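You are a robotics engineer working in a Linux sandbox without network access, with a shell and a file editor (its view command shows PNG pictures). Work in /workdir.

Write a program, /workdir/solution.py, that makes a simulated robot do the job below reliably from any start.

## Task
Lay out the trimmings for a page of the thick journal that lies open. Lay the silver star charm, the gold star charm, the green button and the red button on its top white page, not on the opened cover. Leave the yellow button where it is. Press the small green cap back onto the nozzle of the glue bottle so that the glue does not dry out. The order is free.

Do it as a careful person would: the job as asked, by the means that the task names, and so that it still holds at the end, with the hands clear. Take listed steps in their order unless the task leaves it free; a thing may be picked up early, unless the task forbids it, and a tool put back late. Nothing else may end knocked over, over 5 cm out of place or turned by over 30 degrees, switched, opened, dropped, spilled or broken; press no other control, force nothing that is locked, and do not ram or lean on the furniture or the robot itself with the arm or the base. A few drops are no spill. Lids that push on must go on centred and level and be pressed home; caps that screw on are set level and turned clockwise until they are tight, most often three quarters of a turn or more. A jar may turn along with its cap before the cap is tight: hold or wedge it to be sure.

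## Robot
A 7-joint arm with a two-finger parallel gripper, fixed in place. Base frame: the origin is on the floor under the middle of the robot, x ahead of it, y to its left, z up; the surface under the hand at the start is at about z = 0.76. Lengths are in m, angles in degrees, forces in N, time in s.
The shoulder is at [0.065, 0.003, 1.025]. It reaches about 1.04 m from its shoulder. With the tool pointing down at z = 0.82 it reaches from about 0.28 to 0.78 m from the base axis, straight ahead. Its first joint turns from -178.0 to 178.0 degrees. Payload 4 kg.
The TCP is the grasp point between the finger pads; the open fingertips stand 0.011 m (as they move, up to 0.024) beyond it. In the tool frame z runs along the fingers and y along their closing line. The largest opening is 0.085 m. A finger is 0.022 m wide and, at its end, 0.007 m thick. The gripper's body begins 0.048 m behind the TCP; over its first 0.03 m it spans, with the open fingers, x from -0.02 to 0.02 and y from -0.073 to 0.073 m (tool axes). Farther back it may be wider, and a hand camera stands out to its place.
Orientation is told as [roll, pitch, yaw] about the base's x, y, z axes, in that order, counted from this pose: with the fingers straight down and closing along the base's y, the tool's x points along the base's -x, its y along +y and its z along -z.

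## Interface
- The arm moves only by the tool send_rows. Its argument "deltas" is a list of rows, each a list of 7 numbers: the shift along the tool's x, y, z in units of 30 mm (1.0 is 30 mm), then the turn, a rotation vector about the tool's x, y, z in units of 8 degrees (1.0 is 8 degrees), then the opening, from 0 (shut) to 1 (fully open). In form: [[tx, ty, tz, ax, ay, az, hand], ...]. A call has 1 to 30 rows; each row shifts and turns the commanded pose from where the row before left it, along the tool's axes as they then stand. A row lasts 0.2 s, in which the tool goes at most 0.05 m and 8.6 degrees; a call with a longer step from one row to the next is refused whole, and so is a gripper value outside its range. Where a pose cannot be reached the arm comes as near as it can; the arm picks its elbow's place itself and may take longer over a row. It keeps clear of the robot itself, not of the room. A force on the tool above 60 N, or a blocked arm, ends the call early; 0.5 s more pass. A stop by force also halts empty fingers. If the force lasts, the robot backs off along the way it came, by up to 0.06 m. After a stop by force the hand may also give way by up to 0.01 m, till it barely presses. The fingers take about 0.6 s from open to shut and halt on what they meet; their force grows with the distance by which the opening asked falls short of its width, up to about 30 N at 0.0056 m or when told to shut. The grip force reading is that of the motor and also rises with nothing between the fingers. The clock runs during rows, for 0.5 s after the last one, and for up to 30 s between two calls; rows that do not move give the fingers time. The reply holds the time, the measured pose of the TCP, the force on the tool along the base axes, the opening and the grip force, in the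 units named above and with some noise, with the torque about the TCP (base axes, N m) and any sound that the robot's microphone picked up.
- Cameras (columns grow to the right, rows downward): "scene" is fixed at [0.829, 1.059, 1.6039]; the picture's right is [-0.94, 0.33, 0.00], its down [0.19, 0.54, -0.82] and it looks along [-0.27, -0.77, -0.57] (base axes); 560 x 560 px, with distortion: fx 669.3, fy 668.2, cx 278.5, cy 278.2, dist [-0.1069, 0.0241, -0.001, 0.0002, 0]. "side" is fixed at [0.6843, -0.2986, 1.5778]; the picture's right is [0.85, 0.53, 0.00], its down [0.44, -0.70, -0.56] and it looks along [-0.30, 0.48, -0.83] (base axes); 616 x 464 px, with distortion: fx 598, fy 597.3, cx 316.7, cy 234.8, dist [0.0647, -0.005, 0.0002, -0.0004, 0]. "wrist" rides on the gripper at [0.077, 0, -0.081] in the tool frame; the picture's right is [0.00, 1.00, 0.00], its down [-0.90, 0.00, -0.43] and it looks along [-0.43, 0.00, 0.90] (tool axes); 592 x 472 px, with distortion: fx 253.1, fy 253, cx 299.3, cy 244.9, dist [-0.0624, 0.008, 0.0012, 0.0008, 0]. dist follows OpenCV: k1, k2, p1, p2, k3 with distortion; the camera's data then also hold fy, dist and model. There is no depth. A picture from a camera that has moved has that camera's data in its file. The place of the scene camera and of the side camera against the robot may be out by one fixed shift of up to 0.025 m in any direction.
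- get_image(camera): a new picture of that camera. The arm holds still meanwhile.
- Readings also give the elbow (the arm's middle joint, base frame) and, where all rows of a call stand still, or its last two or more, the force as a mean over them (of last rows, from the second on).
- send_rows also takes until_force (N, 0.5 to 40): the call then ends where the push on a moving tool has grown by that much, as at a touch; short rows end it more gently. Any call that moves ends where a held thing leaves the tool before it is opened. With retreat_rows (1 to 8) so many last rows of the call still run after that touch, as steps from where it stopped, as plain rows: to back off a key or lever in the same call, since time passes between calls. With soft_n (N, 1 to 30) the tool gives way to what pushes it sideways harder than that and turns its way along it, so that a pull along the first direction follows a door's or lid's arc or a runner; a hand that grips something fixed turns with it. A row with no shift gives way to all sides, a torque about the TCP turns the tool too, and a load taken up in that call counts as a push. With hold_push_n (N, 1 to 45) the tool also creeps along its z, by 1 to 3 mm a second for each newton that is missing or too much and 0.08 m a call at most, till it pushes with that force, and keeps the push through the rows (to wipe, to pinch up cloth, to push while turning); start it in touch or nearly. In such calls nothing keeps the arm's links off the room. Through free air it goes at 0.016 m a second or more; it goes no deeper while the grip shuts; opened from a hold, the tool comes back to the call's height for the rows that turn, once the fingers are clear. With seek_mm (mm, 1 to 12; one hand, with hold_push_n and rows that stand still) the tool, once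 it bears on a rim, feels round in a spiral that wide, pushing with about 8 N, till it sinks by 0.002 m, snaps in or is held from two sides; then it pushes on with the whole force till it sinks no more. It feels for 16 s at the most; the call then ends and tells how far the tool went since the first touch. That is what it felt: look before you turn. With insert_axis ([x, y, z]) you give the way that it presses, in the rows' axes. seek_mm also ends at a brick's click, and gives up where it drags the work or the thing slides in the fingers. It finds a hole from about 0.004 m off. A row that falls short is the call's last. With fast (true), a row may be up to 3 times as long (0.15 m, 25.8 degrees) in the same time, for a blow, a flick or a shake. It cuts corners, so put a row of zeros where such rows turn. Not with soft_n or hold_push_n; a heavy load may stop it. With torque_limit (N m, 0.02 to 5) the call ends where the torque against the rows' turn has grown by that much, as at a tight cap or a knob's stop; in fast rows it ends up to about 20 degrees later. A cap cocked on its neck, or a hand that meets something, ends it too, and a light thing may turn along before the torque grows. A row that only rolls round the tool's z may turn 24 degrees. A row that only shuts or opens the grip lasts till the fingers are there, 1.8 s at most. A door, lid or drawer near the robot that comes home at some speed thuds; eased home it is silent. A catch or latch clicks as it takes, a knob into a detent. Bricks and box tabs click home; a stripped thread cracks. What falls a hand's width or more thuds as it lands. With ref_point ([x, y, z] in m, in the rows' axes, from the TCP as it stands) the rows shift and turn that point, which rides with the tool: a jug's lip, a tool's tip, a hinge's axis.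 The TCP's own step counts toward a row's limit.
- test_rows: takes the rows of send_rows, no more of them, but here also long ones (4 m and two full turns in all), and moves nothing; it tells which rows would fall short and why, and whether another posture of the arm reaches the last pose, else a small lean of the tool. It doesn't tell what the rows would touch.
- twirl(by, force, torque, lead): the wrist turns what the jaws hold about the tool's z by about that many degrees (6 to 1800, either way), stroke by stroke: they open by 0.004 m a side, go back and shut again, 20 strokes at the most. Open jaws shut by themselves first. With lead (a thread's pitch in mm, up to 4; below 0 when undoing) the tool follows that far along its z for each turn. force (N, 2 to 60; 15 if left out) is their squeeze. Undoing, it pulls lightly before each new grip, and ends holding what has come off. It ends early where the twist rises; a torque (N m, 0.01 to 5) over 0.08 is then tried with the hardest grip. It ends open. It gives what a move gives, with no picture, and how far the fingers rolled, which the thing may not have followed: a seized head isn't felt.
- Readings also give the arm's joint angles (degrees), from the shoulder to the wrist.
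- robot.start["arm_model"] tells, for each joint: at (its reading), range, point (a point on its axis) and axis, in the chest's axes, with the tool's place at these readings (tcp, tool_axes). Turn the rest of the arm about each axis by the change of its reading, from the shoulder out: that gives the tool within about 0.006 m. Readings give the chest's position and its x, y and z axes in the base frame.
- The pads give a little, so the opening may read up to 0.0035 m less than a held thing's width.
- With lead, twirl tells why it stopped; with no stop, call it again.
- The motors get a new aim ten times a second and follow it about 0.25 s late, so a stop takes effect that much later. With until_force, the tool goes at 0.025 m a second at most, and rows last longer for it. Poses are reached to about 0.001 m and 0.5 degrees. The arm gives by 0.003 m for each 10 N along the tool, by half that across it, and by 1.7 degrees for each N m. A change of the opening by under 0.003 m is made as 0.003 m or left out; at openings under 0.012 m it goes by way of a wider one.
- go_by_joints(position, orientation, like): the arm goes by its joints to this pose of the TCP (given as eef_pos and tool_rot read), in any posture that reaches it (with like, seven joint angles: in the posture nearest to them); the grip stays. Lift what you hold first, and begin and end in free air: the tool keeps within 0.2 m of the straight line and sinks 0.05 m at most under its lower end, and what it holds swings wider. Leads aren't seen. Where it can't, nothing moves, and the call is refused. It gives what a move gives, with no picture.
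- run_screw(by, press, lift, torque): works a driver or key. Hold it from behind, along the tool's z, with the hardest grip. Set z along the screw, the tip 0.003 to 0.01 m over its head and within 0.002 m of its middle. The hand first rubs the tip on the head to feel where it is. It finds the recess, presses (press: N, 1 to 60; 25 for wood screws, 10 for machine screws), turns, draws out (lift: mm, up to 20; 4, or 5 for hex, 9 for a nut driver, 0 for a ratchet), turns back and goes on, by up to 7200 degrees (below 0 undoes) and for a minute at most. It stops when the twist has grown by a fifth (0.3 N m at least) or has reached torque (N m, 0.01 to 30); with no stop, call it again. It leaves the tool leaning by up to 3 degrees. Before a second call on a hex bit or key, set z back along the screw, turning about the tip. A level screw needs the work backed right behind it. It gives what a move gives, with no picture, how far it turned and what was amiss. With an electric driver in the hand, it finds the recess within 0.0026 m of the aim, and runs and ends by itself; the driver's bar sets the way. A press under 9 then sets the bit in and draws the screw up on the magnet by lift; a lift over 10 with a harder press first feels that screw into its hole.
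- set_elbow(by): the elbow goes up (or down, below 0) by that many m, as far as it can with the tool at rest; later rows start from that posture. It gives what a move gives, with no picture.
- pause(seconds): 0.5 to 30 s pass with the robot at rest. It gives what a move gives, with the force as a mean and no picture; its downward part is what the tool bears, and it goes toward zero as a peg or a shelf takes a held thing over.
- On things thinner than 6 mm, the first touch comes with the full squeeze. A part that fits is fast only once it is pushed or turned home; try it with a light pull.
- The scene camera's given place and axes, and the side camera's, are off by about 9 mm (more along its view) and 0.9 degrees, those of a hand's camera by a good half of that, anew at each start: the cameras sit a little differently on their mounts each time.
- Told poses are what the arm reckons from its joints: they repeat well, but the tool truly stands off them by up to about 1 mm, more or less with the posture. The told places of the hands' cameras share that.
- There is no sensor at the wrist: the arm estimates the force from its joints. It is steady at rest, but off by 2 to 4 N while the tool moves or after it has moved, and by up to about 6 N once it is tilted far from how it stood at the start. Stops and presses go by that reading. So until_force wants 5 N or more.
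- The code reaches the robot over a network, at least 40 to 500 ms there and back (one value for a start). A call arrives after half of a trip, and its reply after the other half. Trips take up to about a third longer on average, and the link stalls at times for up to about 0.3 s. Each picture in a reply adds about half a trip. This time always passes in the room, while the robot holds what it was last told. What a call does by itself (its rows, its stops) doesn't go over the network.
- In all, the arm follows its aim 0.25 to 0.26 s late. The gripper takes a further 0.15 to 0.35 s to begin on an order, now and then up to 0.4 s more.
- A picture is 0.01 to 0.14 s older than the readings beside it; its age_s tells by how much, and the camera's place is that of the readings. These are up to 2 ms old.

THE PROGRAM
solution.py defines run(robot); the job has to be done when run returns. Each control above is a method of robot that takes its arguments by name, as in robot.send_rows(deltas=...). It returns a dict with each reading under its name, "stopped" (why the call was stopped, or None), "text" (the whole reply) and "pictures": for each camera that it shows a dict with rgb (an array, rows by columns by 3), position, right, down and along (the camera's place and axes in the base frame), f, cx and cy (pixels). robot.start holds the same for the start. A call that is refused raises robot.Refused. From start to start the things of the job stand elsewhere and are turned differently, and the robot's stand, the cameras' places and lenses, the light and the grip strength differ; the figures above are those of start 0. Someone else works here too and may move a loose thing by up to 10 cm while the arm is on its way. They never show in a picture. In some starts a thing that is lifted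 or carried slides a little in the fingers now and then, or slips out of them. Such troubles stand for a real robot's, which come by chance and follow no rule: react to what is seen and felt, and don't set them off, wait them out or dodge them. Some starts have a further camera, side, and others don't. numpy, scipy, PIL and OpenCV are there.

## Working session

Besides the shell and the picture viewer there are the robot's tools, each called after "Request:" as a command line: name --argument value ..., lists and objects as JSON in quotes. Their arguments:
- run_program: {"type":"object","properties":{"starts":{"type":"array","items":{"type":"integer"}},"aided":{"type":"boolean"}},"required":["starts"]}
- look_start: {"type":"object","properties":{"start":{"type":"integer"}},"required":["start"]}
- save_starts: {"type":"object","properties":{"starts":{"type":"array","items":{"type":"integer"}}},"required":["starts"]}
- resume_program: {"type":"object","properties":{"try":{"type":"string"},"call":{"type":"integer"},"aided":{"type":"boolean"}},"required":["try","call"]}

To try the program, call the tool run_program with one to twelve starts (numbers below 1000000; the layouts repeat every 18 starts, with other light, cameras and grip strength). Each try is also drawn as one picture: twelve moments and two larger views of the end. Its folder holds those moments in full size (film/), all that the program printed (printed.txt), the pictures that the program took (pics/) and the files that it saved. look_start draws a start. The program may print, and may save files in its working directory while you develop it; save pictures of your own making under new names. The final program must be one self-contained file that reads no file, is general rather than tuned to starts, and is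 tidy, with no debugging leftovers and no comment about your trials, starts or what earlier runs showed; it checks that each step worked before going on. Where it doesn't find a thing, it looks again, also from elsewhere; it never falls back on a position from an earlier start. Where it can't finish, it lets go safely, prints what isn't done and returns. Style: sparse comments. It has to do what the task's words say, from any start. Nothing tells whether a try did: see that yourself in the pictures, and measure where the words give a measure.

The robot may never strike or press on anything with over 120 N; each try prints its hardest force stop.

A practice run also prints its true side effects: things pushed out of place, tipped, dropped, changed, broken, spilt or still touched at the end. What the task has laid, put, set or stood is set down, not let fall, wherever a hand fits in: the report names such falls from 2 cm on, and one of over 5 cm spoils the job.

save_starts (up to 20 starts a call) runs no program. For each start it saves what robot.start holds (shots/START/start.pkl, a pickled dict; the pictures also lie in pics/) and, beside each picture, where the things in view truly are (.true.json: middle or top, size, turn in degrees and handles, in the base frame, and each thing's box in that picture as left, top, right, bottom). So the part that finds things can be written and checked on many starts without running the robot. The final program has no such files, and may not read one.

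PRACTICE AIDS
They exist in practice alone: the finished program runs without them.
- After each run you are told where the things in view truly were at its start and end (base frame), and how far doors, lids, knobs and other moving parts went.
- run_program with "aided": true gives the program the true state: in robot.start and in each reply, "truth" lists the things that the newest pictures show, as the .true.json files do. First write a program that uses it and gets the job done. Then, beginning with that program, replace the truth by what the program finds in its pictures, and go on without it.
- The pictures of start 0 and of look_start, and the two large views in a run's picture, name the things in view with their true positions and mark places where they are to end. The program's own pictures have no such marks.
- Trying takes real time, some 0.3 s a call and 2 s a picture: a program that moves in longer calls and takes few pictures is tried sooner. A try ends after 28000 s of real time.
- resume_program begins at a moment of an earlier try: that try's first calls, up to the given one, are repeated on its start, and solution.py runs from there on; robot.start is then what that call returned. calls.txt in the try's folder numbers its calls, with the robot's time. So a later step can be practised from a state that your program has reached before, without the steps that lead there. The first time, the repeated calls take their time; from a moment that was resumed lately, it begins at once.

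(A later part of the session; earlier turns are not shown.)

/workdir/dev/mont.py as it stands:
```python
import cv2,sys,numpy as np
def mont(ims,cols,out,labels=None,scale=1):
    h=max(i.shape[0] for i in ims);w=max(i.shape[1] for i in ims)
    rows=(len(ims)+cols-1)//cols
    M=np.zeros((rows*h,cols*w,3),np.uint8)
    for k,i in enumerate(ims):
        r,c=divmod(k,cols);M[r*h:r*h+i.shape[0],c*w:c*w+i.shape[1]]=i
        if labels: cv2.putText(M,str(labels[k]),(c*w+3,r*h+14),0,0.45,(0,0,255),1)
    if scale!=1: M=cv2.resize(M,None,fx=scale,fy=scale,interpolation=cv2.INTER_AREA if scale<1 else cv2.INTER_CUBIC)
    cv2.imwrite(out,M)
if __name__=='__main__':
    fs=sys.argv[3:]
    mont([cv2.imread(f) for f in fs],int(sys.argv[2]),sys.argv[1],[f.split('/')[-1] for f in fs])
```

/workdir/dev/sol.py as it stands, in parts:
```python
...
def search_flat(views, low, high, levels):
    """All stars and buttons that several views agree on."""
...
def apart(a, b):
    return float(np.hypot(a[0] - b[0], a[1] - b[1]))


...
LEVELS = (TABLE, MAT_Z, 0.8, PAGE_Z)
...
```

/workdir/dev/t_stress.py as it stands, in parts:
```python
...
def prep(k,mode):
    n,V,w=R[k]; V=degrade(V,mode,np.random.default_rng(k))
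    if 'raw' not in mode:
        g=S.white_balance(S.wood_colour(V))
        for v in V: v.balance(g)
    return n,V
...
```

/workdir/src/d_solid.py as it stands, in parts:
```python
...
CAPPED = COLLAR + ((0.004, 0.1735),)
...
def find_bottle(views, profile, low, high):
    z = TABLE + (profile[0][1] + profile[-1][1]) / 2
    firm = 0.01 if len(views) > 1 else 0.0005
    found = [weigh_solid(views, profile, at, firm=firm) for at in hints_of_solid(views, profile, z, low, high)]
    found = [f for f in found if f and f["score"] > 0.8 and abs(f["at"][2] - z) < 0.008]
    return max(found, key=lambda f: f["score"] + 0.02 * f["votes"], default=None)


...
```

```bash
cd /workdir; cat src/i_job.py
```

```text
# ---------------------------------------------------------------- the job

SPOTS = box((-0.023, 0.023), (-0.046, 0.0, 0.046), (0,))[:, :2]
CAP_SEAT, NOZZLE_TIP = TABLE + 0.1535, TABLE + 0.17
AROUND_FLAT, AROUND_CAP = 0.029, 0.022
SIGHT = np.array([[0.005], [0.02], [0.04], [0.06]])
FULL_PRESS = 50


def turns_at(at, step=6):
    return bearing(at) + np.arange(-150, 151, step)


class Job:
    def __init__(self, robot):
        self.arm = Arm(robot)
        self.scene = Scene(self.arm)
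        self.laid, self.missed, self.lost = [], [], {}
        self.taken, self.pressed = None, False

    def spot_place(self, spot):
        return self.scene.page["at"] + spot @ page_frame(self.scene.page)

    def is_laid(self, thing):
        return any(kind == thing["kind"] and apart(self.spot_place(spot), thing["at"]) < 0.02
                   for kind, spot in self.laid) and on_page(self.scene.page, thing["at"], 0.016)

    def loose(self, kind):
        things = [t for t in self.scene.things if t["kind"] == kind and not self.is_laid(t)]
        return max(things, key=lambda t: t["score"] + 0.2 * (t["floor"] == TABLE), default=None)

    def to_do(self):
        kinds = list(WANTED) + ["cap"] * (not self.pressed)
        for kind, _ in self.laid:
            kinds.remove(kind)
        return kinds

    # ---- getting about

    def choose(self, ways, from_above=True):
        """The best way that the robot confirms it can go."""
        for way in sorted(ways, key=lambda w: w["cost"])[:12]:
            angles = way["turn"], way["lean"]
            stops = [hover_over(way["goal"], orientation(*angles))] if from_above else []
            stops += [way["goal"] + NEAR * UP, way["goal"]]
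            rows = self.arm.rows([(stop, *angles) for stop in stops], 0.1, 30)
            if "every row is in reach" in self.arm.robot.test_rows(deltas=rows)["text"]:
                return way
        raise Trouble("there is no way to reach it")

    def rise(self):
        arm = self.arm
        if arm.at[2] < 0.9:
            arm.move(arm.at + NEAR * UP, within=0.02, step=0.02)
        if arm.at[2] < HIGH - 0.02:
            arm.move(hover_over(arm.at, arm.axes), within=0.03)

    def carry(self, way):
        """Take what is held to just above the way's goal."""
        arm = self.arm
        stops = low_path(np.r_[arm.at[:2], arm.turn, arm.lean], np.r_[way["goal"][:2], way["turn"], way["lean"]],
                         round(arm.width, 3), self.scene)
        arm.follow(stops, 0.03)
        if np.linalg.norm(arm.at - stops[-1][0]) > 0.01:
            raise Trouble("the arm fell short")

    # ---- picking up

    def obstacles(self, thing):
        scene = self.scene
        obstacles = scene.neighbours(thing["at"], thing)
        if thing["floor"] == TABLE:
            obstacles.append((clutter_around(scene.views, scene.wood, thing), 0.004))
        if thing["floor"] < TABLE + 0.025:
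            obstacles.append((functools.partial(gap_to_journal, page=scene.page), 0.004))
        if on_page(scene.page, thing["at"], -0.005):
            obstacles.append((functools.partial(gap_to_spine, page=scene.page), 0.003))
        return obstacles

    def way_to_grasp(self, thing):
        scene, at, obstacles = self.scene, thing["at"], self.obstacles(thing)
        floor = np.array([*at[:2], thing["floor"]])
        misses = [turn for place, turn in self.missed if apart(place, at) < 0.015]

        def ways(tips, width, leans, preference, turns=turns_at(at), shifts=np.arange(-2, 3) * 0.003, **dragging):
            def cost(turn, lean, shift):
                repeats = sum(np.abs(wrapped(turn - missed, 180)) < 20 for missed in misses)
                sight = at + orientation(turn, 0 * turn)[:, None, :, 0] * (0.012 + SIGHT / 2) + SIGHT * UP
                hidden = (gap_to_journal(sight, scene.page) < 0) * (thing["floor"] < TABLE + 0.025)
                return preference(turn, lean, shift) + np.abs(turn - self.arm.turn) / 900 + repeats + 2 * hidden

            return ways_in(tips, width, turns, leans, shifts, scene.bottle, obstacles, cost, **dragging)

        def for_cap(turn, lean, shift):
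            over_nozzle = np.array([*scene.bottle[:2], NOZZLE_TIP + 0.04])
            axes = orientation(np.full_like(lean, bearing(over_nozzle)), lean)
            too_far = stretch(over_nozzle - 0.03 * axes[:, :, 2] + 0.012 * UP, axes) > FARTHEST
            return np.abs(lean) / 40 + (shift / 0.0095) ** 2 + 100 * too_far

        def for_flat(turn, lean, shift):
            along, across, _ = (floor_normal(thing, scene.page) @ orientation(turn, lean)).T
            slit = 0.011 * np.abs(along) - shift * along + 0.025 * np.abs(across)
            cost = np.abs(along) + (shift / 0.0095) ** 2 + len(misses)
            if thing["kind"] != "star":
                return cost + (slit / 0.0017) ** 2
            # A star is so thin that the fingertips must sit flat on what it lies on.
            askew = wrapped(turn + 90 - thing["turn"], 36)
            return cost + (slit / 0.0003) ** 2 + (askew / 12) ** 2 + (np.abs(shift) > 0.004)

        def for_lying_cap(turn, lean, shift):
            return np.abs(lean + 3) / 20 + 30 * shift

        def for_dragging(turn, lean, shift):
            return 2.2 + np.abs(lean) / 10 + (shift / 0.016) ** 2

        def for_one_finger(turn, lean, shift):
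            return 0.5 + for_dragging(turn, lean, shift)

        if is_standing(thing):
            return self.choose(ways(floor + 0.005 * UP, AROUND_CAP, np.arange(-12, 25, 6), for_cap))
        if thing["kind"] == "cap":
            heading = bearing(at) + wrapped(np.degrees(thing["heading"]) - bearing(at))
            return self.choose(ways(floor, AROUND_CAP, np.arange(-12, 13, 3), for_lying_cap, (heading,), (0, 0.003)))
        found = ways(floor, AROUND_FLAT, np.arange(-24, 25, 4), for_flat)
        if min((way["cost"] for way in found), default=9) > 2:
            top, stroke = floor + 0.003 * UP, way_out(at, obstacles, scene)
            found += ways(top, 0.0, (0,), for_dragging, shifts=np.arange(-3, 4) * 0.004, stroke=stroke)
            for width, side in itertools.product((0.06, 0.085), (-1, 1)):
                found += ways(top, width, (-4, 0, 4), for_one_finger, shifts=(-0.006, 0, 0.004),
                              aside=side * (width / 2 + 0.0035), stroke=stroke)
        return self.choose(found)

    def approach(self, thing):
        """Come to just above a thing; returns the way in, aimed by a close look."""
        arm, scene = self.arm, self.scene
        for _ in range(3):
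            way, bottle = self.way_to_grasp(thing), scene.bottle
            scene.notice_bottle([scene.look_from(way["goal"], way["turn"], way["lean"])])
            if apart(bottle, scene.bottle) < 0.003:
                break
        arm.opening = way["width"] or AROUND_FLAT
        arm.move(way["goal"] + NEAR * UP, within=0.002)
        seen = scene.find_again(thing, 0.008 if thing["floor"] == TABLE else 0.012)
        if seen is None or is_standing(seen) != is_standing(thing):
            scene.forget(thing)
            raise Trouble("it is not where it was")
        if thing.get("heading") is not None:
            way["turn"] += np.clip(wrapped(np.degrees(seen["heading"]) - way["turn"]), -15, 15)
        way["goal"] = way["goal"] + (seen["at"] - thing["at"]) * (1, 1, 0)
        thing["at"] = np.array([*seen["at"][:2], thing["at"][2]])
        return way

    def reach_down(self, thing, way):
        """Bring the fingers down beside a thing, or onto one that is to be dragged."""
        arm, goal = self.arm, way["goal"]
        arm.opening = way["width"]
        # Off the table the height is less sure, and a raised page gives way.
        above, below = (0.0025, 0.006) if thing["floor"] == TABLE and way["stroke"] is None else (0.006, 0.04)
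        low = thing["floor"] < TABLE + 0.025 and not is_standing(thing)
        close = low and journal_under(goal, self.scene.page)[1] < 0.04
        height = 0.035 if close else 0.023 if thing["kind"] == "cap" else 0.009 + above
        arm.move(goal + height * UP, way["turn"], within=0.001, step=0.02)
        touch = arm.feel_down(goal, 0 if is_standing(thing) else below)
        for _ in range(2 * close):
            if touch is not None and touch >= above:
                goal = goal + 0.1 * way_out(thing["at"], self.obstacles(thing), self.scene)
                arm.move(goal + (touch + 0.004) * UP, within=0.001)
                touch = arm.feel_down(goal, below)
        if not (touch is None if is_standing(thing) else touch is not None and touch < above):
            self.missed.append((thing["at"], way["turn"]))
            raise Trouble("the fingers did not get down to it")

    def drag(self, thing, way):
        """Draw a thing into the open under a fingertip."""
        arm = self.arm
        arm.shift(-0.0035 * UP)
        arm.shift(way["stroke"])
        arm.shift(0.01 * UP)
        self.missed.append((thing["at"], way["turn"]))
        self.lost[thing["kind"]] = self.let_go()
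        self.scene.look_around(thing["at"], radius=0.07)

    def grasp(self, thing, way):
        arm, kind = self.arm, thing["kind"]
        arm.grip(0)
        self.scene.forget(thing)
        if not (0.007 < arm.width < 0.016 if kind == "cap" else 0.016 < arm.width < 0.025):
            arm.grip(way["width"])
            self.missed.append((thing["at"], way["turn"]))
            raise Trouble("it was not caught")
        arm.holding = True
        slant = floor_normal(thing, self.scene.page) @ orientation(way["turn"], way["lean"])[:, 0]
        self.taken = dict(way, goal=arm.at, kind=kind, held=(thing["at"] - arm.at) @ arm.axes,
                          upright=np.degrees(np.arcsin(slant)) + (0 if thing.get("heading") is None else 96))

    def put_back(self):
        """Set what is held down where it was taken."""
        self.carry(self.taken)
        self.arm.feel_down(self.taken["goal"], 0.005)
        self.arm.grip(self.taken["width"])

    # ---- laying

    def way_to_page(self):
        others = [t["at"] for t in self.scene.things] + [self.spot_place(spot) for _, spot in self.laid]
        free = [at for at in map(self.spot_place, SPOTS) if all(apart(at, other) > 0.032 for other in others)]
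        if not free:
            raise Trouble("there is no room on the page")
        free = [at for at in free if all(apart(at, place) > 0.04 for place in self.lost.values())] or free
        at = min(free, key=lambda place: apart(place, SHOULDER))

        def preference(turn, lean, _):
            tilt = np.abs(lean - self.taken["upright"])
            return np.abs(turn - self.arm.turn) / 400 + np.abs(turn - bearing(at)) / 600 + tilt / 10

        return self.choose(ways_in(at, AROUND_FLAT, turns_at(at, 10), np.arange(-24, 25, 2), (0,), self.scene.bottle,
                                   self.scene.neighbours(at), preference), False)

    def lay(self):
        arm, scene, kind = self.arm, self.scene, self.taken["kind"]
        way = self.way_to_page()
        self.carry(way)
        # A close view can show that the journal has moved, but not where to.
        if page_misfit(arm.look(), scene.wood, scene.page) > 0.08:
            self.rise()
            if not scene.notice_page([scene.look()]):
                scene.look_around(scene.page["at"], LEVELS[-1:])
            way = self.way_to_page()
            self.carry(way)
        touch = arm.feel_down(way["goal"], 0.01, 0.005)
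        if touch is None:
            raise Trouble("the page was not felt")
        scene.page["raised"] &= touch > 0.005
        arm.grip(AROUND_FLAT)
        arm.move(way["goal"] + NEAR * UP, step=0.02)
        seen = scene.find_again(dict(kind=kind, at=way["tips"] + (touch + HALF_THICK) * UP), 0.012)
        self.rise()
        scene.notice_page([scene.look()])
        if seen is None or not on_page(scene.page, seen["at"], 0.016):
            raise Trouble("it is not seen on the page")
        self.laid.append((kind, page_frame(scene.page) @ (seen["at"] - scene.page["at"])))

    def check_page(self):
        """Keep as laid only what is seen on the page."""
        views = self.scene.look_around(self.scene.page["at"], LEVELS[-1:], 0.11)
        self.laid = [(kind, spot) for kind, spot in self.laid
                     if any(find_outline(view, kind, self.spot_place(spot) + 0.003 * UP, 0.008, 0.3) for view in views)]

    # ---- the cap

    def over_nozzle(self, turn, height):
        """Where the TCP is when the held cap is upright, with its rim on the bottle's axis at that height."""
        held = orientation(turn, self.taken["upright"]) @ self.taken["held"]
        return np.array([*self.scene.bottle[:2], height + 0.0105]) - held

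    def way_to_nozzle(self):
        ways, lean = [], self.taken["upright"]
        for turn in turns_at(self.scene.bottle, 15):
            goal, axes = self.over_nozzle(turn, CAP_SEAT), orientation(turn, lean)
            reach, hand = stretch(goal + NEAR * UP, axes), goal + hand_points(0.03) @ axes.T
            if NEAREST + 0.04 < reach < FARTHEST and gap_to_journal(hand, self.scene.page) > 0.025:
                cost = abs(turn - bearing(goal)) / 200 + abs(turn - self.arm.turn) / 400 + 5 * max(0.42 - reach, 0)
                ways.append(dict(goal=goal, turn=turn, lean=lean, cost=cost))
        return self.choose(ways, False)

    def press(self, most):
        """Push straight down in small steps until the cap snaps home, then ease off; returns the force reached."""
        arm, touch, pushed = self.arm, self.arm.at, np.zeros(3)
        rest, force = arm.reading["force"][2], 0.0
        while not arm.snapped and force < most and touch[2] - arm.at[2] < 0.004 and pushed[2] > -0.06:
            step = 0.6 * (touch - arm.at) * (1, 1, 0) - 0.002 * UP
            pushed += step
            arm.shift(step)
            force = arm.reading["force"][2] - rest
        # A little load stays, so that the fingers don't pull the cap up again.
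        spring = arm.at - touch - pushed
        if spring[2] > 0.002:
            arm.shift(spring - 0.002 * UP)
        return force

    def pose_on_cap(self):
        """The turn and lean with which the hand reaches the top of the bottle from above."""
        at = np.array([*self.scene.bottle[:2], LOW + 0.02])
        leans = [lean for lean in range(0, 30, 3) if stretch(at, orientation(bearing(at), lean)) < FARTHEST]
        return bearing(at), min(leans, default=30)

    def check_cap(self):
        """Look at the nozzle from close above, with the fingers open."""
        scene = self.scene
        self.arm.opening = 0.0865
        turn, lean = self.pose_on_cap()
        views = (scene.look_from(scene.bottle, turn + swing, lean, LOW) for swing in (0, 50, -50))
        found = next(filter(None, (find_bottle([view], CAPPED, *AREA) for view in views)), None)
        scene.capped = found is not None
        self.pressed = scene.capped and self.arm.snapped
        if found is None:
            raise Trouble("it is not seen on the nozzle")
        scene.bottle = found["at"]

    def cap_bottle(self):
        arm, scene = self.arm, self.scene
        for _ in range(3):
            way, before = self.way_to_nozzle(), scene.bottle
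            self.carry(way)
            if 3 < way["lean"] < 45:
                # In a leaning hand the cap hides what is right below it.
                arm.move(arm.at - 0.0013 * way["lean"] * orientation(way["turn"], 0)[:, 0], within=0.02)
            if not scene.notice_bottle([arm.look()]) and way["lean"] < 45:
                self.rise()
                scene.look_around(before, LEVELS[:1])
            elif apart(before, scene.bottle) < 0.01:
                break
        else:
            raise Trouble("the bottle is not in sight")
        arm.move(self.over_nozzle(way["turn"], NOZZLE_TIP + 0.006), way["turn"], way["lean"], 0.001, 0.02)
        arm.snapped = False
        touch = arm.feel_down(self.over_nozzle(way["turn"], CAP_SEAT), 0.012)
        if touch is None or touch > 0.008:
            raise Trouble("it did not go over the nozzle")
        self.press(22 if way["lean"] < 45 else 12)
        arm.grip(0.026)
        arm.move(arm.at + 0.04 * UP, step=0.02)
        if way["lean"] > 45:
            self.let_go()
        self.check_cap()

    def press_cap_home(self):
        """Press on a cap that sits loosely on the nozzle, with the shut fingers."""
        arm = self.arm
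        self.check_cap()
        angles = self.pose_on_cap()
        goal = np.array([*self.scene.bottle[:2], CAP_SEAT + CAP[1][1]]) - tip_reach(0) * orientation(*angles)[:, 2]
        arm.opening = 0
        arm.move(goal + 0.025 * UP, *angles)
        arm.move(goal + 0.012 * UP, within=0.001)
        touch = arm.feel_down(goal, 0.008)
        if touch is None:
            raise Trouble("it was not felt on the nozzle")
        if self.press(FULL_PRESS) >= FULL_PRESS:
            arm.snapped = True
        arm.move(goal + 0.025 * UP)
        self.check_cap()

    # ---- the whole

    def seek(self, kind):
        """The thing of that kind that is still to be moved, looking for it again if need be."""
        def short():
            return sum(t["kind"] == kind and not self.is_laid(t) for t in self.scene.things) < self.to_do().count(kind)

        if short() and kind in self.lost:
            self.scene.look_around(self.lost[kind], radius=0.12, close=True)
        if not short():
            self.lost.pop(kind, None)
        if self.loose(kind) is None:
            self.scene.survey(LEVELS)
        if self.loose(kind) is None:
            raise Trouble("it was not found")
        return self.loose(kind)

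    def attempt(self, kind):
        self.let_go()
        if kind == "cap" and self.scene.capped:
            return self.press_cap_home()
        thing = self.seek(kind)
        way = self.approach(thing)
        self.reach_down(thing, way)
        if way["stroke"] is not None:
            return self.drag(thing, way)
        self.grasp(thing, way)
        return self.cap_bottle() if kind == "cap" else self.lay()

    def let_go(self):
        """Get the hand empty and clear of everything, and the arm into a plain posture; returns where the hand was."""
        arm = self.arm
        with contextlib.suppress(Trouble):
            if arm.holding:
                self.put_back()
        if arm.holding:
            arm.feel_down(np.array([*arm.at[:2], TABLE]), 0)
            arm.grip(AROUND_FLAT)
        where = arm.at
        self.rise()
        if arm.lean > 45 or abs(arm.reading["joint angles"][2]) > 45:
            arm.move(hover_over(arm.at, arm.axes, HIGH + 0.08), within=0.05)
            arm.unfold()
        arm.opening = 0.0865
        return where

    def work(self):
        troubles = Trouble, self.arm.robot.Refused, ValueError, cv2.error
        self.arm.unfold()
        self.scene.explore()
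        tries, failures = collections.Counter(), collections.Counter()
        while kinds := [kind for kind in self.to_do() if tries[kind] < 7 * max(WANTED.count(kind), 1)]:
            kind = min(kinds, key=lambda k: failures[k] // 2)
            tries[kind] += 1
            try:
                self.attempt(kind)
                if not self.to_do():
                    self.check_page()
            except troubles as trouble:
                print(f"{kind}: {trouble}")
                failures[kind] += 1
                with contextlib.suppress(*troubles):
                    self.lost[kind] = self.let_go()
                    self.scene.look_around(self.lost[kind])
                tries[kind] += self.loose(kind) is None


def run(robot):
    job = Job(robot)
    try:
        job.work()
    except (Trouble, robot.Refused) as trouble:
        print(f"stopped: {trouble}")
    with contextlib.suppress(Trouble, robot.Refused):
        job.let_go()
        job.arm.move([0.45, 0.1, HIGH], 0, 0, within=0.02)
    print("not done: " + ", ".join(job.to_do()) if job.to_do() else "done")
```

```bash
cd /workdir; cat dev/t_capped.py; echo ------; cat dev/t_p3.py; echo -----; cat dev/t_stress.py; echo ----; cat dev/data.py; cat dev/sol.py | head -20; ls runs | tail -30
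```

```text
from t_stress import *
import re
def fit(v,prof,at):
    z=S.TABLE+(prof[0][1]+prof[-1][1])/2
    f=S.weigh_solid([v],prof,np.array([at[0],at[1],z]),firm=0.0005); return round(f['score'],2) if f else 0
def close(d):
    cv2.setNumThreads(1); out=[]
    V=load(os.path.basename(d)); g=S.white_balance(S.wood_colour(V[:11])); L=open(d+'/log.txt').read().split('\n')
    for a,b in zip(L,L[1:]):
        m=re.match(r'\s+look (\d+)',a)
        if not m: continue
        v=V[int(m[1])]; v.balance(g)
        if v.at[2]>1.09 or v.axes[2,2]>-0.5: continue
        for tag,key,prof in(('bare','  bottle True',S.COLLAR),('capped','DONE check_cap',S.CAPPED)):
            if b.startswith(key):
                f=S.find_bottle([v],prof,*S.AREA)
                if f: out.append((tag,fit(v,S.COLLAR,f['at']),fit(v,S.CAPPED,f['at'])))
    return out
if __name__=='__main__':
    ds=[d for d in sorted(glob.glob('/workdir/runs/0[123]*')) if os.path.exists(d+'/views.pkl') and os.path.exists(d+'/log.txt')]
    with Pool(2) as p: r=sum(p.map(close,ds),[])
    for t in('bare','capped'): print(t,[x[1:] for x in r if x[0]==t])
------
from data import *
rows=[r for r in pickle.load(open('pg.pkl','rb')) if r['close']]
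def sh(p,du,dw): return dict(p,at=p['at']+np.array([du,dw])@S.page_frame(p))
for du,dw in ((0,0),(0.005,0),(-0.005,0),(0,0.006),(0,-0.006),(0.02,0),(-0.02,0),(0,0.025),(0,-0.025),(0,0.04),(0,-0.04),(0,0.08),(0,-0.08),(0.06,0),(-0.06,0)):
    m=np.array([S.page_misfit(r['v'],r['wood'],sh(r['page'],du,dw)) for r in rows])
    print(du,dw,np.percentile(m,[0,10,25,50,75,90,100]).round(3), (m>0.06).mean().round(2))
m=np.array([S.page_misfit(r['v'],r['wood'],r['page']) for r in rows])
print([(rows[i]['run'],rows[i]['i'],m[i].round(3)) for i in np.argsort(-m)[:6]])
-----
from data import *
from multiprocessing import Pool
import copy
R=pickle.load(open('surv.pkl','rb'))
def degrade(V,mode,rng):
    g=np.ones(3); sat=1; blur=0; noise=0; chroma=0; gam=1
    if 'warm' in mode: g*=[1.1,0.93,0.82]
    if 'cold' in mode: g*=[0.84,0.97,1.1]
    if 'green' in mode: g*=[0.92,1.06,0.92]
    if 'pink' in mode: g*=[1.03,0.9,1.03]
    if 'dark' in mode: g*=0.55; noise=4
    if 'bright' in mode: g*=1.25
    if 'pale' in mode: sat=0.75
    if 'vivid' in mode: sat=1.3
    if 'soft' in mode: blur=0.7; chroma=1.0
    if 'grain' in mode: noise=6
    out=[]
    for v in V:
        v=copy.copy(v); im=np.float32(v.rgb); y=im@np.float32([.3,.59,.11]); c=im-y[...,None]
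        if chroma: c=cv2.GaussianBlur(c,(0,0),chroma)
        im=(y[...,None]+sat*c)*np.float32(g)
        if blur: im=cv2.GaussianBlur(im,(0,0),blur)
        if noise: im+=rng.normal(0,noise,im.shape)
        v.rgb=np.uint8(np.clip(im+.5,0,255)); v.blobs=None; out.append(v)
    return out
def prep(k,mode):
    n,V,w=R[k]; V=degrade(V,mode,np.random.default_rng(k))
    if 'raw' not in mode:
        g=S.white_balance(S.wood_colour(V))
        for v in V: v.balance(g)
    return n,V
def solid(a):
    cv2.setNumThreads(1); n,V=prep(*a)
    c=S.search_cap(V,*S.AREA,S.LEVELS[:1]); b=S.find_bottle(V,S.COLLAR,*S.AREA)
    return n[9:],(c[0]['score'],c[0]['at'],c[0]['heading'] is None,c[0]['votes']) if c else None,b and (b['score'],b['at'])
if __name__=='__main__':
    step=int(sys.argv[1]); ks=list(range(len(R)))[::-1][1::step] if step>1 else range(len(R))
    with Pool(2) as p:
        ref=p.map(solid,[(k,'') for k in ks])
        for mode in sys.argv[2:]:
            r=ref if mode=='-' else p.map(solid,[(k,mode) for k in ks])
            bad=[x[0]+('' if not x[1] else '?') for x,y in zip(r,ref) if not x[1] or not x[1][2] or y[1] and S.apart(x[1][1],y[1][1])>0.004]
            print(f'{mode:12}','cap bad',len(bad),bad[:12],'scores',np.percentile([x[1][0] for x in r if x[1]] or [0],[0,10,50]).round(2),'| bottle bad',[x[0] for x in r if not x[2]],np.percentile([x[2][0] for x in r if x[2]] or [0],[0,50]).round(2),flush=True)
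----
import glob,pickle,sys,numpy as np,cv2,os
sys.path.insert(0,'/workdir/dev')
from mont import mont
np.set_printoptions(precision=4,suppress=True,linewidth=200)
def build():
    src=''.join(open(f).read() for f in sorted(glob.glob('/workdir/src/*.py')))
    open('/workdir/dev/sol.py','w').write(src)
build()
import sol as S
from scipy.spatial.transform import Rotation as Rot
def mkview(r,mount=np.zeros(6)):
    st=r['state']
    R=Rot.from_euler('xyz',st['tool_rot'],degrees=True).as_matrix()@np.diag([-1.,1.,-1.])
    return S.View(r['pictures']['wrist'],mount,(np.array(st['eef_pos']),R),st['grip_width'])
def surveys(sel=None,cal=True):
    for d in sorted(glob.glob('/workdir/runs/00[56]_start*')):
        s=int(d.split('start')[1])
        if sel and s not in sel: continue
        L=pickle.load(open(d+'/log.pkl','rb'))
        T={}
        for t in L[0]['start_truth']+[t for r in L for t in r['truth']]:
            p=t.get('centre',t.get('top'))
            if not any(k[0]==t['name'] and np.linalg.norm(np.array(k[1])-p)<0.004 for k in T): T[(t['name'],tuple(p))]=t
        m=np.load(d+'/mount.npy') if cal else np.zeros(6)
        yield s,d,[mkview(r,m) for r in L],list(T.values())
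def show(ims,cols,labels=None,scale=1,out='/workdir/v.png'):
    mont([np.ascontiguousarray((i if i.ndim==3 else np.dstack([i]*3))[:,:,::-1]).astype(np.uint8) for i in ims],cols,out,labels,scale)
def tr(T,name): return [t for t in T if t['name']==name]
def load(run):
    d=sorted(glob.glob(f'/workdir/runs/{run}*'))[0]; V=[]
    L=pickle.load(open(d+'/views.pkl','rb'))
    for r in L:
        v=S.View.__new__(S.View); v.__dict__.update({k:r[k] for k in r if k!='mount'}); v.blobs=None; v.remount(L[-1]['mount']); V.append(v)
    return V
import json
def from_pics(run,n=None):
    d=sorted(glob.glob(f'/workdir/runs/{run}*'))[0]; V=[]
    M=Rot.from_matrix(np.array([[0,1,0],[-0.902,0,-0.431],[-0.431,0,0.902]]).T).as_matrix()
    for f in sorted(glob.glob(d+'/pics/*wrist.json'))[1:][:n]:
        p=json.load(open(f)); p['rgb']=cv2.imread(f[:-4]+'png')[:,:,::-1]
        A=np.array([p['right'],p['down'],p['along']]).T@M.T
        v=S.View(p,np.zeros(6),(np.array(p['position'])-A@[0.077,0,-0.081],A),0.085); v.name=f[-14:-11]; V.append(v)
    m=S.calibrate(V[:11])
    for v in V: v.remount(m)
    return V
"""Lay four trimmings on the journal's top page and press the cap onto the glue bottle."""
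import collections
import contextlib
import functools
import itertools
import re

import cv2
import numpy as np
from scipy.optimize import least_squares, minimize
from scipy.spatial.transform import Rotation

TABLE = 0.76
UP = np.array([0.0, 0.0, 1.0])


# ---------------------------------------------------------------- pictures

class View:
    """One picture with its camera; `mount` is the shared correction of that camera's place."""
025_start40
025_start41
025_start42
026_start40
027_start44
027_start45
027_start46
027_start47
027_start49
027_start50
028_start44
029_start44
029_start45
029_start46
029_start50
030_start39
030_start44
030_start45
031_start51
031_start52
031_start53
031_start54
031_start55
031_start62
032_start56
032_start57
032_start58
032_start59
032_start60
032_start61
```

```bash
cd /workdir; python - <<'E'
p='src/d_solid.py'; s=open(p).read()
old='''    found = [f for f in found if f and f["score"] > 0.8 and abs(f["at"][2] - z) < 0.008]
'''
new='''    least = 0.85 if profile is CAPPED else 0.8
    found = [f for f in found if f and f["score"] > least and abs(f["at"][2] - z) < 0.008]
'''
assert old in s
open(p,'w').write(s.replace(old,new))
E
grep -n "minimize" src/*.py; cd dev; time python t_p3.py; time python t_capped.py
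```

```text
src/a_head.py:10:from scipy.optimize import least_squares, minimize
0 0 [0.    0.    0.    0.004 0.017 0.026 0.054] 0.0
0.005 0 [0.    0.    0.    0.005 0.016 0.025 0.047] 0.0
-0.005 0 [0.    0.    0.    0.001 0.013 0.023 0.059] 0.0
0 0.006 [0.    0.    0.    0.004 0.015 0.027 0.057] 0.0
0 -0.006 [0.    0.    0.    0.007 0.02  0.044 0.079] 0.03
0.02 0 [0.189 0.278 0.32  0.405 0.458 0.554 0.752] 1.0
-0.02 0 [0.074 0.117 0.145 0.177 0.218 0.253 0.4  ] 1.0
0 0.025 [0.    0.045 0.057 0.086 0.12  0.153 0.295] 0.71
0 -0.025 [0.    0.055 0.084 0.123 0.161 0.237 0.349] 0.85
0 0.04 [0.    0.083 0.132 0.183 0.21  0.289 0.6  ] 0.9
0 -0.04 [0.    0.079 0.156 0.198 0.261 0.285 0.466] 0.9
0 0.08 [0.    0.045 0.161 0.338 0.45  0.532 0.725] 0.87
0 -0.08 [0.    0.131 0.255 0.348 0.433 0.545 0.766] 0.92
0.06 0 [0.5   0.57  0.643 0.681 0.725 0.779 0.926] 1.0
-0.06 0 [0.025 0.361 0.747 1.019 1.274 1.861 5.3  ] 0.95
[('011_start4', 23, np.float64(0.054)), ('012_start2', 23, np.float64(0.036)), ('011_start4', 28, np.float64(0.036)), ('022_start48', 34, np.float64(0.033)), ('020_start1', 18, np.float64(0.029)), ('028_start44', 31, np.float64(0.028))]
bare [(0.97, 0.72), (0.98, 0.79), (0.9, 0.8), (0.91, 0.82), (0.96, 0.79), (0.83, 0.7), (0.98, 0.81), (0.98, 0.78), (0.93, 0.81), (0.98, 0.77), (0.98, 0.77), (0.97, 0.63)]
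capped [(0.71, 0.95), (0.71, 0.91), (0.79, 0.98), (0.79, 0.98), (0.8, 0.97), (0.7, 0.89), (0.73, 0.91), (0.71, 0.92), (0.76, 0.94), (0.79, 0.96), (0.75, 0.93), (0.78, 0.95), (0.77, 0.93), (0.73, 0.94), (0.8, 0.95), (0.79, 0.97), (0.75, 0.96), (0.75, 0.94), (0.75, 0.94)]
real	0m1.512s
user	0m1.378s
sys	0m0.244s

real	0m7.511s
user	0m7.830s
sys	0m4.570s
```

```bash
cd /workdir; grep -n "least = 0.85" src/d_solid.py; sed -i 's/from scipy.optimize import least_squares, minimize/from scipy.optimize import least_squares/' src/a_head.py; ./mk.sh; awk 'length>120' solution.py | wc -l; python -m pyflakes solution.py 2>&1 | head; python - <<'E'
import ast,re
s=open('/workdir/solution.py').read(); t=ast.parse(s)
names=set()
for n in ast.walk(t):
    if isinstance(n,(ast.FunctionDef,ast.ClassDef)): names.add(n.name)
for n in t.body:
    if isinstance(n,ast.Assign):
        for x in ast.walk(n.targets[0]):
            if isinstance(x,ast.Name): names.add(x.id)
    if isinstance(n,(ast.Import,ast.ImportFrom)):
        for a in n.names: names.add(a.asname or a.name)
print('used once:',[n for n in names if len(re.findall(r'\b'+n+r'\b',s))<2])
E
```

```text
124:    least = 0.85 if profile is CAPPED else 0.8
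1444 solution.py
0
python3.13: No module named pyflakes
used once: []
```

```bash
cd /workdir/dev; cat > t_stress3.py <<'E'
from t_stress import *
def flats(a):
    cv2.setNumThreads(1); n,V=prep(*a)
    f=S.search_flat(V,*S.AREA,S.LEVELS[:1])
    return n[9:],[(t['kind'],t['at'],round(t['score'],2)) for t in f]
if __name__=='__main__':
    ks=list(range(len(R)))[::-1][::int(sys.argv[1])]
    with Pool(2) as p:
        ref=p.map(flats,[(k,'') for k in ks])
        for n,f in ref: print(n,[(k,s) for k,_,s in f])
        for mode in sys.argv[2:]:
            r=p.map(flats,[(k,mode) for k in ks]); out=[]
            for (n,f),(_,g) in zip(r,ref):
                miss=[k for k,a,s in g if not any(k==k2 and S.apart(a,a2)<0.005 for k2,a2,_ in f)]
                extra=[(k,a.round(3),s) for k,a,s in f if not any(k==k2 and S.apart(a,a2)<0.005 for k2,a2,_ in g)]
                if miss or extra: out.append((n,'miss',miss,'extra',extra))
            print(mode,out,flush=True)
E
time timeout 560 python t_stress3.py 4 warm cold pink green
```

```text
62 [('yellow button', 0.91), ('green button', 0.87), ('red button', 0.87), ('star', 0.77), ('star', 0.8)]
58 [('green button', 0.9), ('yellow button', 0.91), ('red button', 0.92), ('star', 0.86), ('star', 0.85)]
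54 [('yellow button', 0.93), ('green button', 0.91), ('red button', 0.9), ('star', 0.85), ('star', 0.82)]
50 [('green button', 0.92), ('yellow button', 0.92), ('red button', 0.92), ('star', 0.85), ('star', 0.85)]
46 [('yellow button', 0.91), ('green button', 0.9), ('red button', 0.88), ('star', 0.85), ('star', 0.84)]
42 [('green button', 0.89), ('yellow button', 0.9), ('star', 0.82), ('star', 0.85)]
38 [('yellow button', 0.89), ('red button', 0.91), ('green button', 0.89), ('star', 0.82), ('star', 0.74)]
11 [('yellow button', 0.89), ('red button', 0.91), ('star', 0.83), ('green button', 0.88), ('star', 0.85)]
7 [('yellow button', 0.92), ('green button', 0.9), ('red button', 0.91), ('star', 0.86), ('star', 0.84)]
2 [('red button', 0.93), ('yellow button', 0.89), ('green button', 0.9), ('star', 0.86), ('star', 0.75)]
warm []
cold []
pink []
real	9m20.016s
user	0m0.679s
sys	0m0.716s
```

```bash
cd /workdir; pkill -f t_stress3; cp solution.py final_c.py; rm -rf src_v5; cp -r src src_v5
```

```text
(no output)
```

Request:
run_program --starts '[61,63,64,65,66,67]'

```text
start 61: the program ran to its end; ended at 279 s after 144 calls; force stops 0; side effects: none; picture: runs/033_start61/film.png
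truly, at the start (base frame, m): star charm middle [0.493, 0.176, 0.761], turned 148.0 degrees; journal's first page top [0.77, 0.183, 0.835], turned -60.0 degrees; button middle [0.352, -0.059, 0.762], turned -24.0 degrees; button middle [0.517, -0.238, 0.762], turned -148.0 degrees; star charm middle [0.536, -0.066, 0.761], turned -39.0 degrees; glue bottle middle [0.421, 0.184, 0.845], turned -35.0 degrees; journal cover middle [0.714, 0.288, 0.799], turned to 190.0 degrees (shut 0.0, open 190.0); first journal insert middle [0.767, 0.188, 0.829], turned to 11.3 degrees (shut 0.0, open 180.0); second journal insert middle [0.77, 0.186, 0.806], turned to -0.0 degrees (shut 0.0, open 175.0); glue cap middle [0.47, -0.046, 0.771], turned -90.0 degrees; third journal insert middle [0.772, 0.184, 0.794], turned to -0.0 degrees (shut 0.0, open 160.0)
truly, at the end (base frame, m): star charm middle [0.719, 0.181, 0.824], turned 150.0 degrees; journal's first page top [0.772, 0.18, 0.822], turned -60.0 degrees; button middle [0.781, 0.163, 0.824], turned -17.0 degrees; button middle [0.76, 0.202, 0.824], turned -107.0 degrees; star charm middle [0.742, 0.137, 0.824], turned -31.0 degrees; glue bottle middle [0.421, 0.184, 0.845], turned -35.0 degrees; glue cap middle [0.421, 0.184, 0.922], turned -69.0 degrees; seahorse chipboard shape middle [0.66, -0.001, 0.775], turned -90.0 degrees; lighthouse chipboard shape middle [0.662, -0.03, 0.775], turned -90.0 degrees; sailing boat chipboard shape middle [0.648, -0.067, 0.775], turned -90.0 degrees; kelp chipboard shape middle [0.65, -0.111, 0.775], turned -90.0 degrees; journal cover middle [0.713, 0.289, 0.81], turned to 190.0 degrees (shut 0.0, open 190.0); first journal insert middle [0.768, 0.186, 0.817], turned to -0.0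 degrees (shut 0.0, open 180.0); second journal insert middle [0.77, 0.186, 0.806], turned to -0.0 degrees (shut 0.0, open 175.0); third journal insert middle [0.772, 0.184, 0.794], turned to -0.0 degrees (shut 0.0, open 160.0); button middle [0.535, -0.196, 0.762], turned -90.0 degrees
truly, parts that move: journal cover turns from 0 (shut) to 190 (open) degrees: 190 at the start, 190 to 190 on the way, 190 at the end; first journal insert turns from 0 (shut) to 180 (open) degrees: 11.3 at the start, -0 to 11.3 on the way, -0 at the end; second journal insert turns from 0 (shut) to 175 (open) degrees: -0 at the start, -0 to -0 on the way, -0 at the end; third journal insert turns from 0 (shut) to 160 (open) degrees: -0 at the start, -0 to -0 on the way, -0 at the end; trinket box lid turns from 0 (shut) to 110 (open) degrees: -0 at the start, -0 to -0 on the way, -0 at the end
star: it is not where it was
done

start 63: the program ran to its end; ended at 201 s after 128 calls; force stops 0; side effects: none; picture: runs/033_start63/film.png
truly, at the start (base frame, m): star charm middle [0.411, 0.026, 0.761], turned 120.0 degrees; journal's first page top [0.766, 0.179, 0.822], turned -151.0 degrees; button middle [0.577, 0.209, 0.762], turned -20.0 degrees; button middle [0.503, -0.179, 0.762], turned -91.0 degrees; star charm middle [0.372, -0.012, 0.761], turned 61.0 degrees; glue bottle middle [0.39, 0.357, 0.845], turned -166.0 degrees; glue cap middle [0.47, 0.137, 0.771], turned -90.0 degrees; button middle [0.535, -0.013, 0.762], turned -90.0 degrees
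truly, at the end (base frame, m): star charm middle [0.724, 0.211, 0.824], turned 125.0 degrees; journal's first page top [0.766, 0.179, 0.822], turned -151.0 degrees; button middle [0.766, 0.233, 0.824], turned -10.0 degrees; button middle [0.765, 0.133, 0.824], turned -93.0 degrees; star charm middle [0.743, 0.175, 0.824], turned 66.0 degrees; glue bottle middle [0.389, 0.357, 0.845], turned -166.0 degrees; glue cap middle [0.389, 0.357, 0.922], turned -62.0 degrees; button middle [0.535, -0.013, 0.762], turned -90.0 degrees; seahorse chipboard shape middle [0.66, -0.051, 0.775], turned -90.0 degrees; lighthouse chipboard shape middle [0.662, -0.08, 0.775], turned -90.0 degrees; sailing boat chipboard shape middle [0.648, -0.117, 0.775], turned -90.0 degrees; first journal insert middle [0.771, 0.183, 0.817], turned to -0.0 degrees (shut 0.0, open 180.0); second journal insert middle [0.771, 0.181, 0.806], turned to -0.0 degrees (shut 0.0, open 175.0); third journal insert middle [0.769, 0.179, 0.794], turned to -0.0 degrees (shut 0.0, open 160.0); journal middle [0.767, 0.186, 0.78], turned -167.0 degrees; kelp chipboard shape middle [0.65, -0.161, 0.775], turned -90.0 degrees
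truly, parts that move: first journal insert turns from 0 (shut) to 180 (open) degrees: -0 at the start, -0 to -0 on the way, -0 at the end; second journal insert turns from 0 (shut) to 175 (open) degrees: -0 at the start, -0 to -0 on the way, -0 at the end; third journal insert turns from 0 (shut) to 160 (open) degrees: -0 at the start, -0 to -0 on the way, -0 at the end; journal cover turns from 0 (shut) to 190 (open) degrees: 186.4 at the start, 186.4 to 186.4 on the way, 186.4 at the end; trinket box lid turns from 0 (shut) to 110 (open) degrees: -0 at the start, -0 to -0 on the way, -0 at the end
done

start 64: the program ran to its end; ended at 227 s after 143 calls; force stops 0; side effects: none; picture: runs/033_start64/film.png
truly, at the start (base frame, m): star charm middle [0.516, 0.265, 0.761], turned 97.0 degrees; journal's first page top [0.716, 0.124, 0.835], turned -74.0 degrees; button middle [0.342, 0.013, 0.762], turned -34.0 degrees; button middle [0.456, 0.089, 0.762], turned 45.0 degrees; star charm middle [0.472, 0.367, 0.761], turned 61.0 degrees; glue bottle middle [0.466, 0.453, 0.845], turned -146.0 degrees; button middle [0.485, 0.103, 0.762], turned -90.0 degrees; seahorse chipboard shape middle [0.61, -0.001, 0.775], turned -90.0 degrees; sailing boat chipboard shape middle [0.598, -0.067, 0.775], turned -90.0 degrees; lighthouse chipboard shape middle [0.612, -0.03, 0.775], turned -90.0 degrees
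truly, at the end (base frame, m): star charm middle [0.68, 0.088, 0.824], turned 75.0 degrees; journal's first page top [0.716, 0.121, 0.822], turned -74.0 degrees; button middle [0.722, 0.1, 0.824], turned -36.0 degrees; button middle [0.711, 0.145, 0.824], turned 44.0 degrees; star charm middle [0.665, 0.135, 0.824], turned 44.0 degrees; glue bottle middle [0.467, 0.453, 0.845], turned -146.0 degrees; button middle [0.485, 0.103, 0.762], turned -90.0 degrees; seahorse chipboard shape middle [0.61, -0.001, 0.775], turned -90.0 degrees; lighthouse chipboard shape middle [0.612, -0.03, 0.775], turned -90.0 degrees; first journal insert middle [0.714, 0.127, 0.817], turned to -0.0 degrees (shut 0.0, open 180.0); sailing boat chipboard shape middle [0.598, -0.067, 0.775], turned -90.0 degrees; second journal insert middle [0.716, 0.126, 0.806], turned to -0.0 degrees (shut 0.0, open 175.0); journal cover middle [0.687, 0.24, 0.81], turned to 190.0 degrees (shut 0.0, open 190.0); third journal insert middle [0.718, 0.124, 0.794], turned to -0.0 degrees (shut 0.0, open 160.0); glue cap middle [0.467, 0.453, 0.922], turned -89.0 degrees; kelp chipboard shape middle [0.6, -0.111, 0.775], turned -90.0 degrees
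truly, parts that move: first journal insert turns from 0 (shut) to 180 (open) degrees: 11.5 at the start, -0 to 11.5 on the way, -0 at the end; second journal insert turns from 0 (shut) to 175 (open) degrees: -0 at the start, -0 to -0 on the way, -0 at the end; third journal insert turns from 0 (shut) to 160 (open) degrees: -0 at the start, -0 to -0 on the way, -0 at the end; journal cover turns from 0 (shut) to 190 (open) degrees: 190 at the start, 190 to 190 on the way, 190 at the end; trinket box lid turns from 0 (shut) to 110 (open) degrees: -0 at the start, -0 to -0 on the way, -0 at the end
star: it is not where it was
done

start 65: the program ran to its end; ended at 306 s after 145 calls; force stops 0; side effects: none; picture: runs/033_start65/film.png
truly, at the start (base frame, m): star charm middle [0.487, -0.212, 0.761], turned 43.0 degrees; journal's first page top [0.759, 0.235, 0.835], turned 104.0 degrees; button middle [0.495, -0.302, 0.762], turned -10.0 degrees; button middle [0.381, -0.037, 0.762], turned -130.0 degrees; star charm middle [0.437, 0.024, 0.761], turned 143.0 degrees; glue bottle middle [0.395, 0.164, 0.845], turned 180.0 degrees; glue cap middle [0.47, -0.073, 0.771], turned -90.0 degrees
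truly, at the end (base frame, m): star charm middle [0.71, 0.248, 0.824], turned 38.0 degrees; journal's first page top [0.758, 0.238, 0.822], turned 104.0 degrees; button middle [0.753, 0.259, 0.824], turned -8.0 degrees; button middle [0.763, 0.214, 0.824], turned -137.0 degrees; star charm middle [0.719, 0.202, 0.824], turned 144.0 degrees; glue bottle middle [0.394, 0.164, 0.845], turned 180.0 degrees; glue cap middle [0.394, 0.164, 0.922], turned -86.0 degrees; seahorse chipboard shape middle [0.66, -0.001, 0.775], turned -90.0 degrees; lighthouse chipboard shape middle [0.662, -0.03, 0.775], turned -90.0 degrees; sailing boat chipboard shape middle [0.648, -0.067, 0.775], turned -90.0 degrees; kelp chipboard shape middle [0.65, -0.111, 0.775], turned -90.0 degrees; first journal insert middle [0.76, 0.232, 0.817], turned to -0.0 degrees (shut 0.0, open 180.0); journal cover middle [0.785, 0.118, 0.81], turned to 190.0 degrees (shut 0.0, open 190.0); second journal insert middle [0.758, 0.232, 0.806], turned to -0.0 degrees (shut 0.0, open 175.0); third journal insert middle [0.757, 0.235, 0.794], turned to -0.0 degrees (shut 0.0, open 160.0); jellyfish chipboard shape middle [0.755, -0.008, 0.775], turned -90.0 degrees
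truly, parts that move: first journal insert turns from 0 (shut) to 180 (open) degrees: 11.3 at the start, -0 to 11.3 on the way, -0 at the end; second journal insert turns from 0 (shut) to 175 (open) degrees: -0 at the start, -0 to -0 on the way, -0 at the end; journal cover turns from 0 (shut) to 190 (open) degrees: 190 at the start, 190 to 190 on the way, 190 at the end; third journal insert turns from 0 (shut) to 160 (open) degrees: -0 at the start, -0 to -0 on the way, -0 at the end; trinket box lid turns from 0 (shut) to 110 (open) degrees: -0 at the start, -0 to -0 on the way, -0 at the end
star: it is not where it was
done

start 66: the program ran to its end; ended at 274 s after 164 calls; force stops 0; side effects: none; picture: runs/033_start66/film.png
truly, at the start (base frame, m): star charm middle [0.517, 0.052, 0.761], turned 134.0 degrees; journal's first page top [0.705, 0.139, 0.836], turned -29.0 degrees; button middle [0.562, -0.313, 0.762], turned -108.0 degrees; button middle [0.44, -0.049, 0.762], turned 11.0 degrees; star charm middle [0.512, -0.145, 0.761], turned 83.0 degrees; glue bottle middle [0.41, -0.113, 0.845], turned -179.0 degrees; journal cover middle [0.603, 0.198, 0.798], turned to 190.0 degrees (shut 0.0, open 190.0); first journal insert middle [0.7, 0.141, 0.83], turned to 12.5 degrees (shut 0.0, open 180.0); second journal insert middle [0.704, 0.141, 0.806], turned to -0.0 degrees (shut 0.0, open 175.0); glue cap middle [0.47, -0.13, 0.771], turned -90.0 degrees; third journal insert middle [0.707, 0.14, 0.794], turned to -0.0 degrees (shut 0.0, open 160.0)
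truly, at the end (base frame, m): star charm middle [0.685, 0.149, 0.824], turned 139.0 degrees; journal's first page top [0.708, 0.137, 0.822], turned -29.0 degrees; button middle [0.708, 0.186, 0.824], turned -102.0 degrees; button middle [0.707, 0.09, 0.824], turned 53.0 degrees; star charm middle [0.664, 0.114, 0.824], turned 87.0 degrees; glue bottle middle [0.41, -0.113, 0.845], turned -179.0 degrees; glue cap middle [0.41, -0.113, 0.922], turned -86.0 degrees; journal cover middle [0.601, 0.199, 0.81], turned to 190.0 degrees (shut 0.0, open 190.0); first journal insert middle [0.702, 0.14, 0.817], turned to -0.0 degrees (shut 0.0, open 180.0); second journal insert middle [0.704, 0.141, 0.806], turned to -0.0 degrees (shut 0.0, open 175.0); third journal insert middle [0.707, 0.14, 0.794], turned to -0.0 degrees (shut 0.0, open 160.0); journal middle [0.702, 0.135, 0.78], turned -44.0 degrees; seahorse chipboard shape middle [0.66, -0.051, 0.775], turned -90.0 degrees; lighthouse chipboard shape middle [0.662, -0.08, 0.775], turned -90.0 degrees; sailing boat chipboard shape middle [0.648, -0.117, 0.775], turned -90.0 degrees; kelp chipboard shape middle [0.65, -0.161, 0.775], turned -90.0 degrees
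truly, parts that move: journal cover turns from 0 (shut) to 190 (open) degrees: 190 at the start, 190 to 190 on the way, 190 at the end; first journal insert turns from 0 (shut) to 180 (open) degrees: 12.5 at the start, -0 to 12.5 on the way, -0 at the end; second journal insert turns from 0 (shut) to 175 (open) degrees: -0 at the start, -0 to -0 on the way, -0 at the end; third journal insert turns from 0 (shut) to 160 (open) degrees: -0 at the start, -0 to -0 on the way, -0 at the end; trinket box lid turns from 0 (shut) to 110 (open) degrees: -0 at the start, -0 to -0 on the way, -0 at the end
star: it was not caught
done

start 67: the program ran to its end; ended at 280 s after 167 calls; force stops 0; side effects: none; picture: runs/033_start67/film.png
truly, at the start (base frame, m): star charm middle [0.353, 0.157, 0.761], turned 173.0 degrees; journal's first page top [0.743, 0.196, 0.835], turned 5.0 degrees; button middle [0.352, 0.031, 0.762], turned -14.0 degrees; button middle [0.511, -0.233, 0.762], turned 143.0 degrees; star charm middle [0.522, -0.145, 0.761], turned 4.0 degrees; glue bottle middle [0.377, 0.304, 0.845], turned -48.0 degrees; button middle [0.485, -0.174, 0.762], turned -90.0 degrees; glue cap middle [0.42, -0.024, 0.771], turned -90.0 degrees; kelp chipboard shape middle [0.6, -0.161, 0.775], turned -90.0 degrees; sailing boat chipboard shape middle [0.598, -0.117, 0.775], turned -90.0 degrees; kelp sticker middle [0.593, -0.304, 0.774], its own corners [[0.579, -0.275, 0.774], [0.579, -0.332, 0.774], [0.607, -0.332, 0.774], [0.607, -0.275, 0.774]], 100% lying open; starfish sticker middle [0.621, -0.242, 0.774], its own corners [[0.601, -0.216, 0.774], [0.601, -0.268, 0.774], [0.651, -0.268, 0.774], [0.651, -0.216, 0.774]], 100%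 lying open; lighthouse chipboard shape middle [0.612, -0.08, 0.775], turned -90.0 degrees; fair winds sticker middle [0.626, -0.304, 0.774], its own corners [[0.614, -0.275, 0.774], [0.614, -0.332, 0.774], [0.638, -0.332, 0.774], [0.638, -0.275, 0.774]], 100% lying open; seahorse chipboard shape middle [0.61, -0.051, 0.775], turned -90.0 degrees; herring sticker middle [0.67, -0.305, 0.774], its own corners [[0.646, -0.277, 0.774], [0.646, -0.333, 0.774], [0.694, -0.333, 0.774], [0.694, -0.277, 0.774]], 100% lying open
truly, at the end (base frame, m): star charm middle [0.775, 0.155, 0.824], turned 139.0 degrees; journal's first page top [0.746, 0.196, 0.822], turned 5.0 degrees; button middle [0.722, 0.197, 0.824], turned -11.0 degrees; button middle [0.723, 0.149, 0.824], turned 145.0 degrees; star charm middle [0.72, 0.238, 0.824], turned 12.0 degrees; glue bottle middle [0.377, 0.304, 0.845], turned -47.0 degrees; glue cap middle [0.377, 0.304, 0.922], turned 25.0 degrees; journal cover middle [0.623, 0.189, 0.81], turned to 190.0 degrees (shut 0.0, open 190.0); seahorse chipboard shape middle [0.61, -0.051, 0.775], turned -90.0 degrees; lighthouse chipboard shape middle [0.612, -0.08, 0.775], turned -90.0 degrees; sailing boat chipboard shape middle [0.598, -0.117, 0.775], turned -90.0 degrees; first journal insert middle [0.74, 0.195, 0.817], turned to -0.0 degrees (shut 0.0, open 180.0); second journal insert middle [0.74, 0.197, 0.806], turned to -0.0 degrees (shut 0.0, open 175.0); button middle [0.485, -0.174, 0.762], turned -90.0 degrees; third journal insert middle [0.743, 0.198, 0.794], turned to -0.0 degrees (shut 0.0, open 160.0); kelp chipboard shape middle [0.6, -0.161, 0.775], turned -90.0 degrees
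truly, parts that move: journal cover turns from 0 (shut) to 190 (open) degrees: 190 at the start, 190 to 190 on the way, 190 at the end; first journal insert turns from 0 (shut) to 180 (open) degrees: 11.3 at the start, -0 to 12.5 on the way, -0 at the end; second journal insert turns from 0 (shut) to 175 (open) degrees: -0 at the start, -0 to -0 on the way, -0 at the end; third journal insert turns from 0 (shut) to 160 (open) degrees: -0 at the start, -0 to -0 on the way, -0 at the end; trinket box lid turns from 0 (shut) to 110 (open) degrees: -0 at the start, -0 to -0 on the way, -0 at the end
star: it slipped from the fingers
star: it slipped from the fingers
done
```

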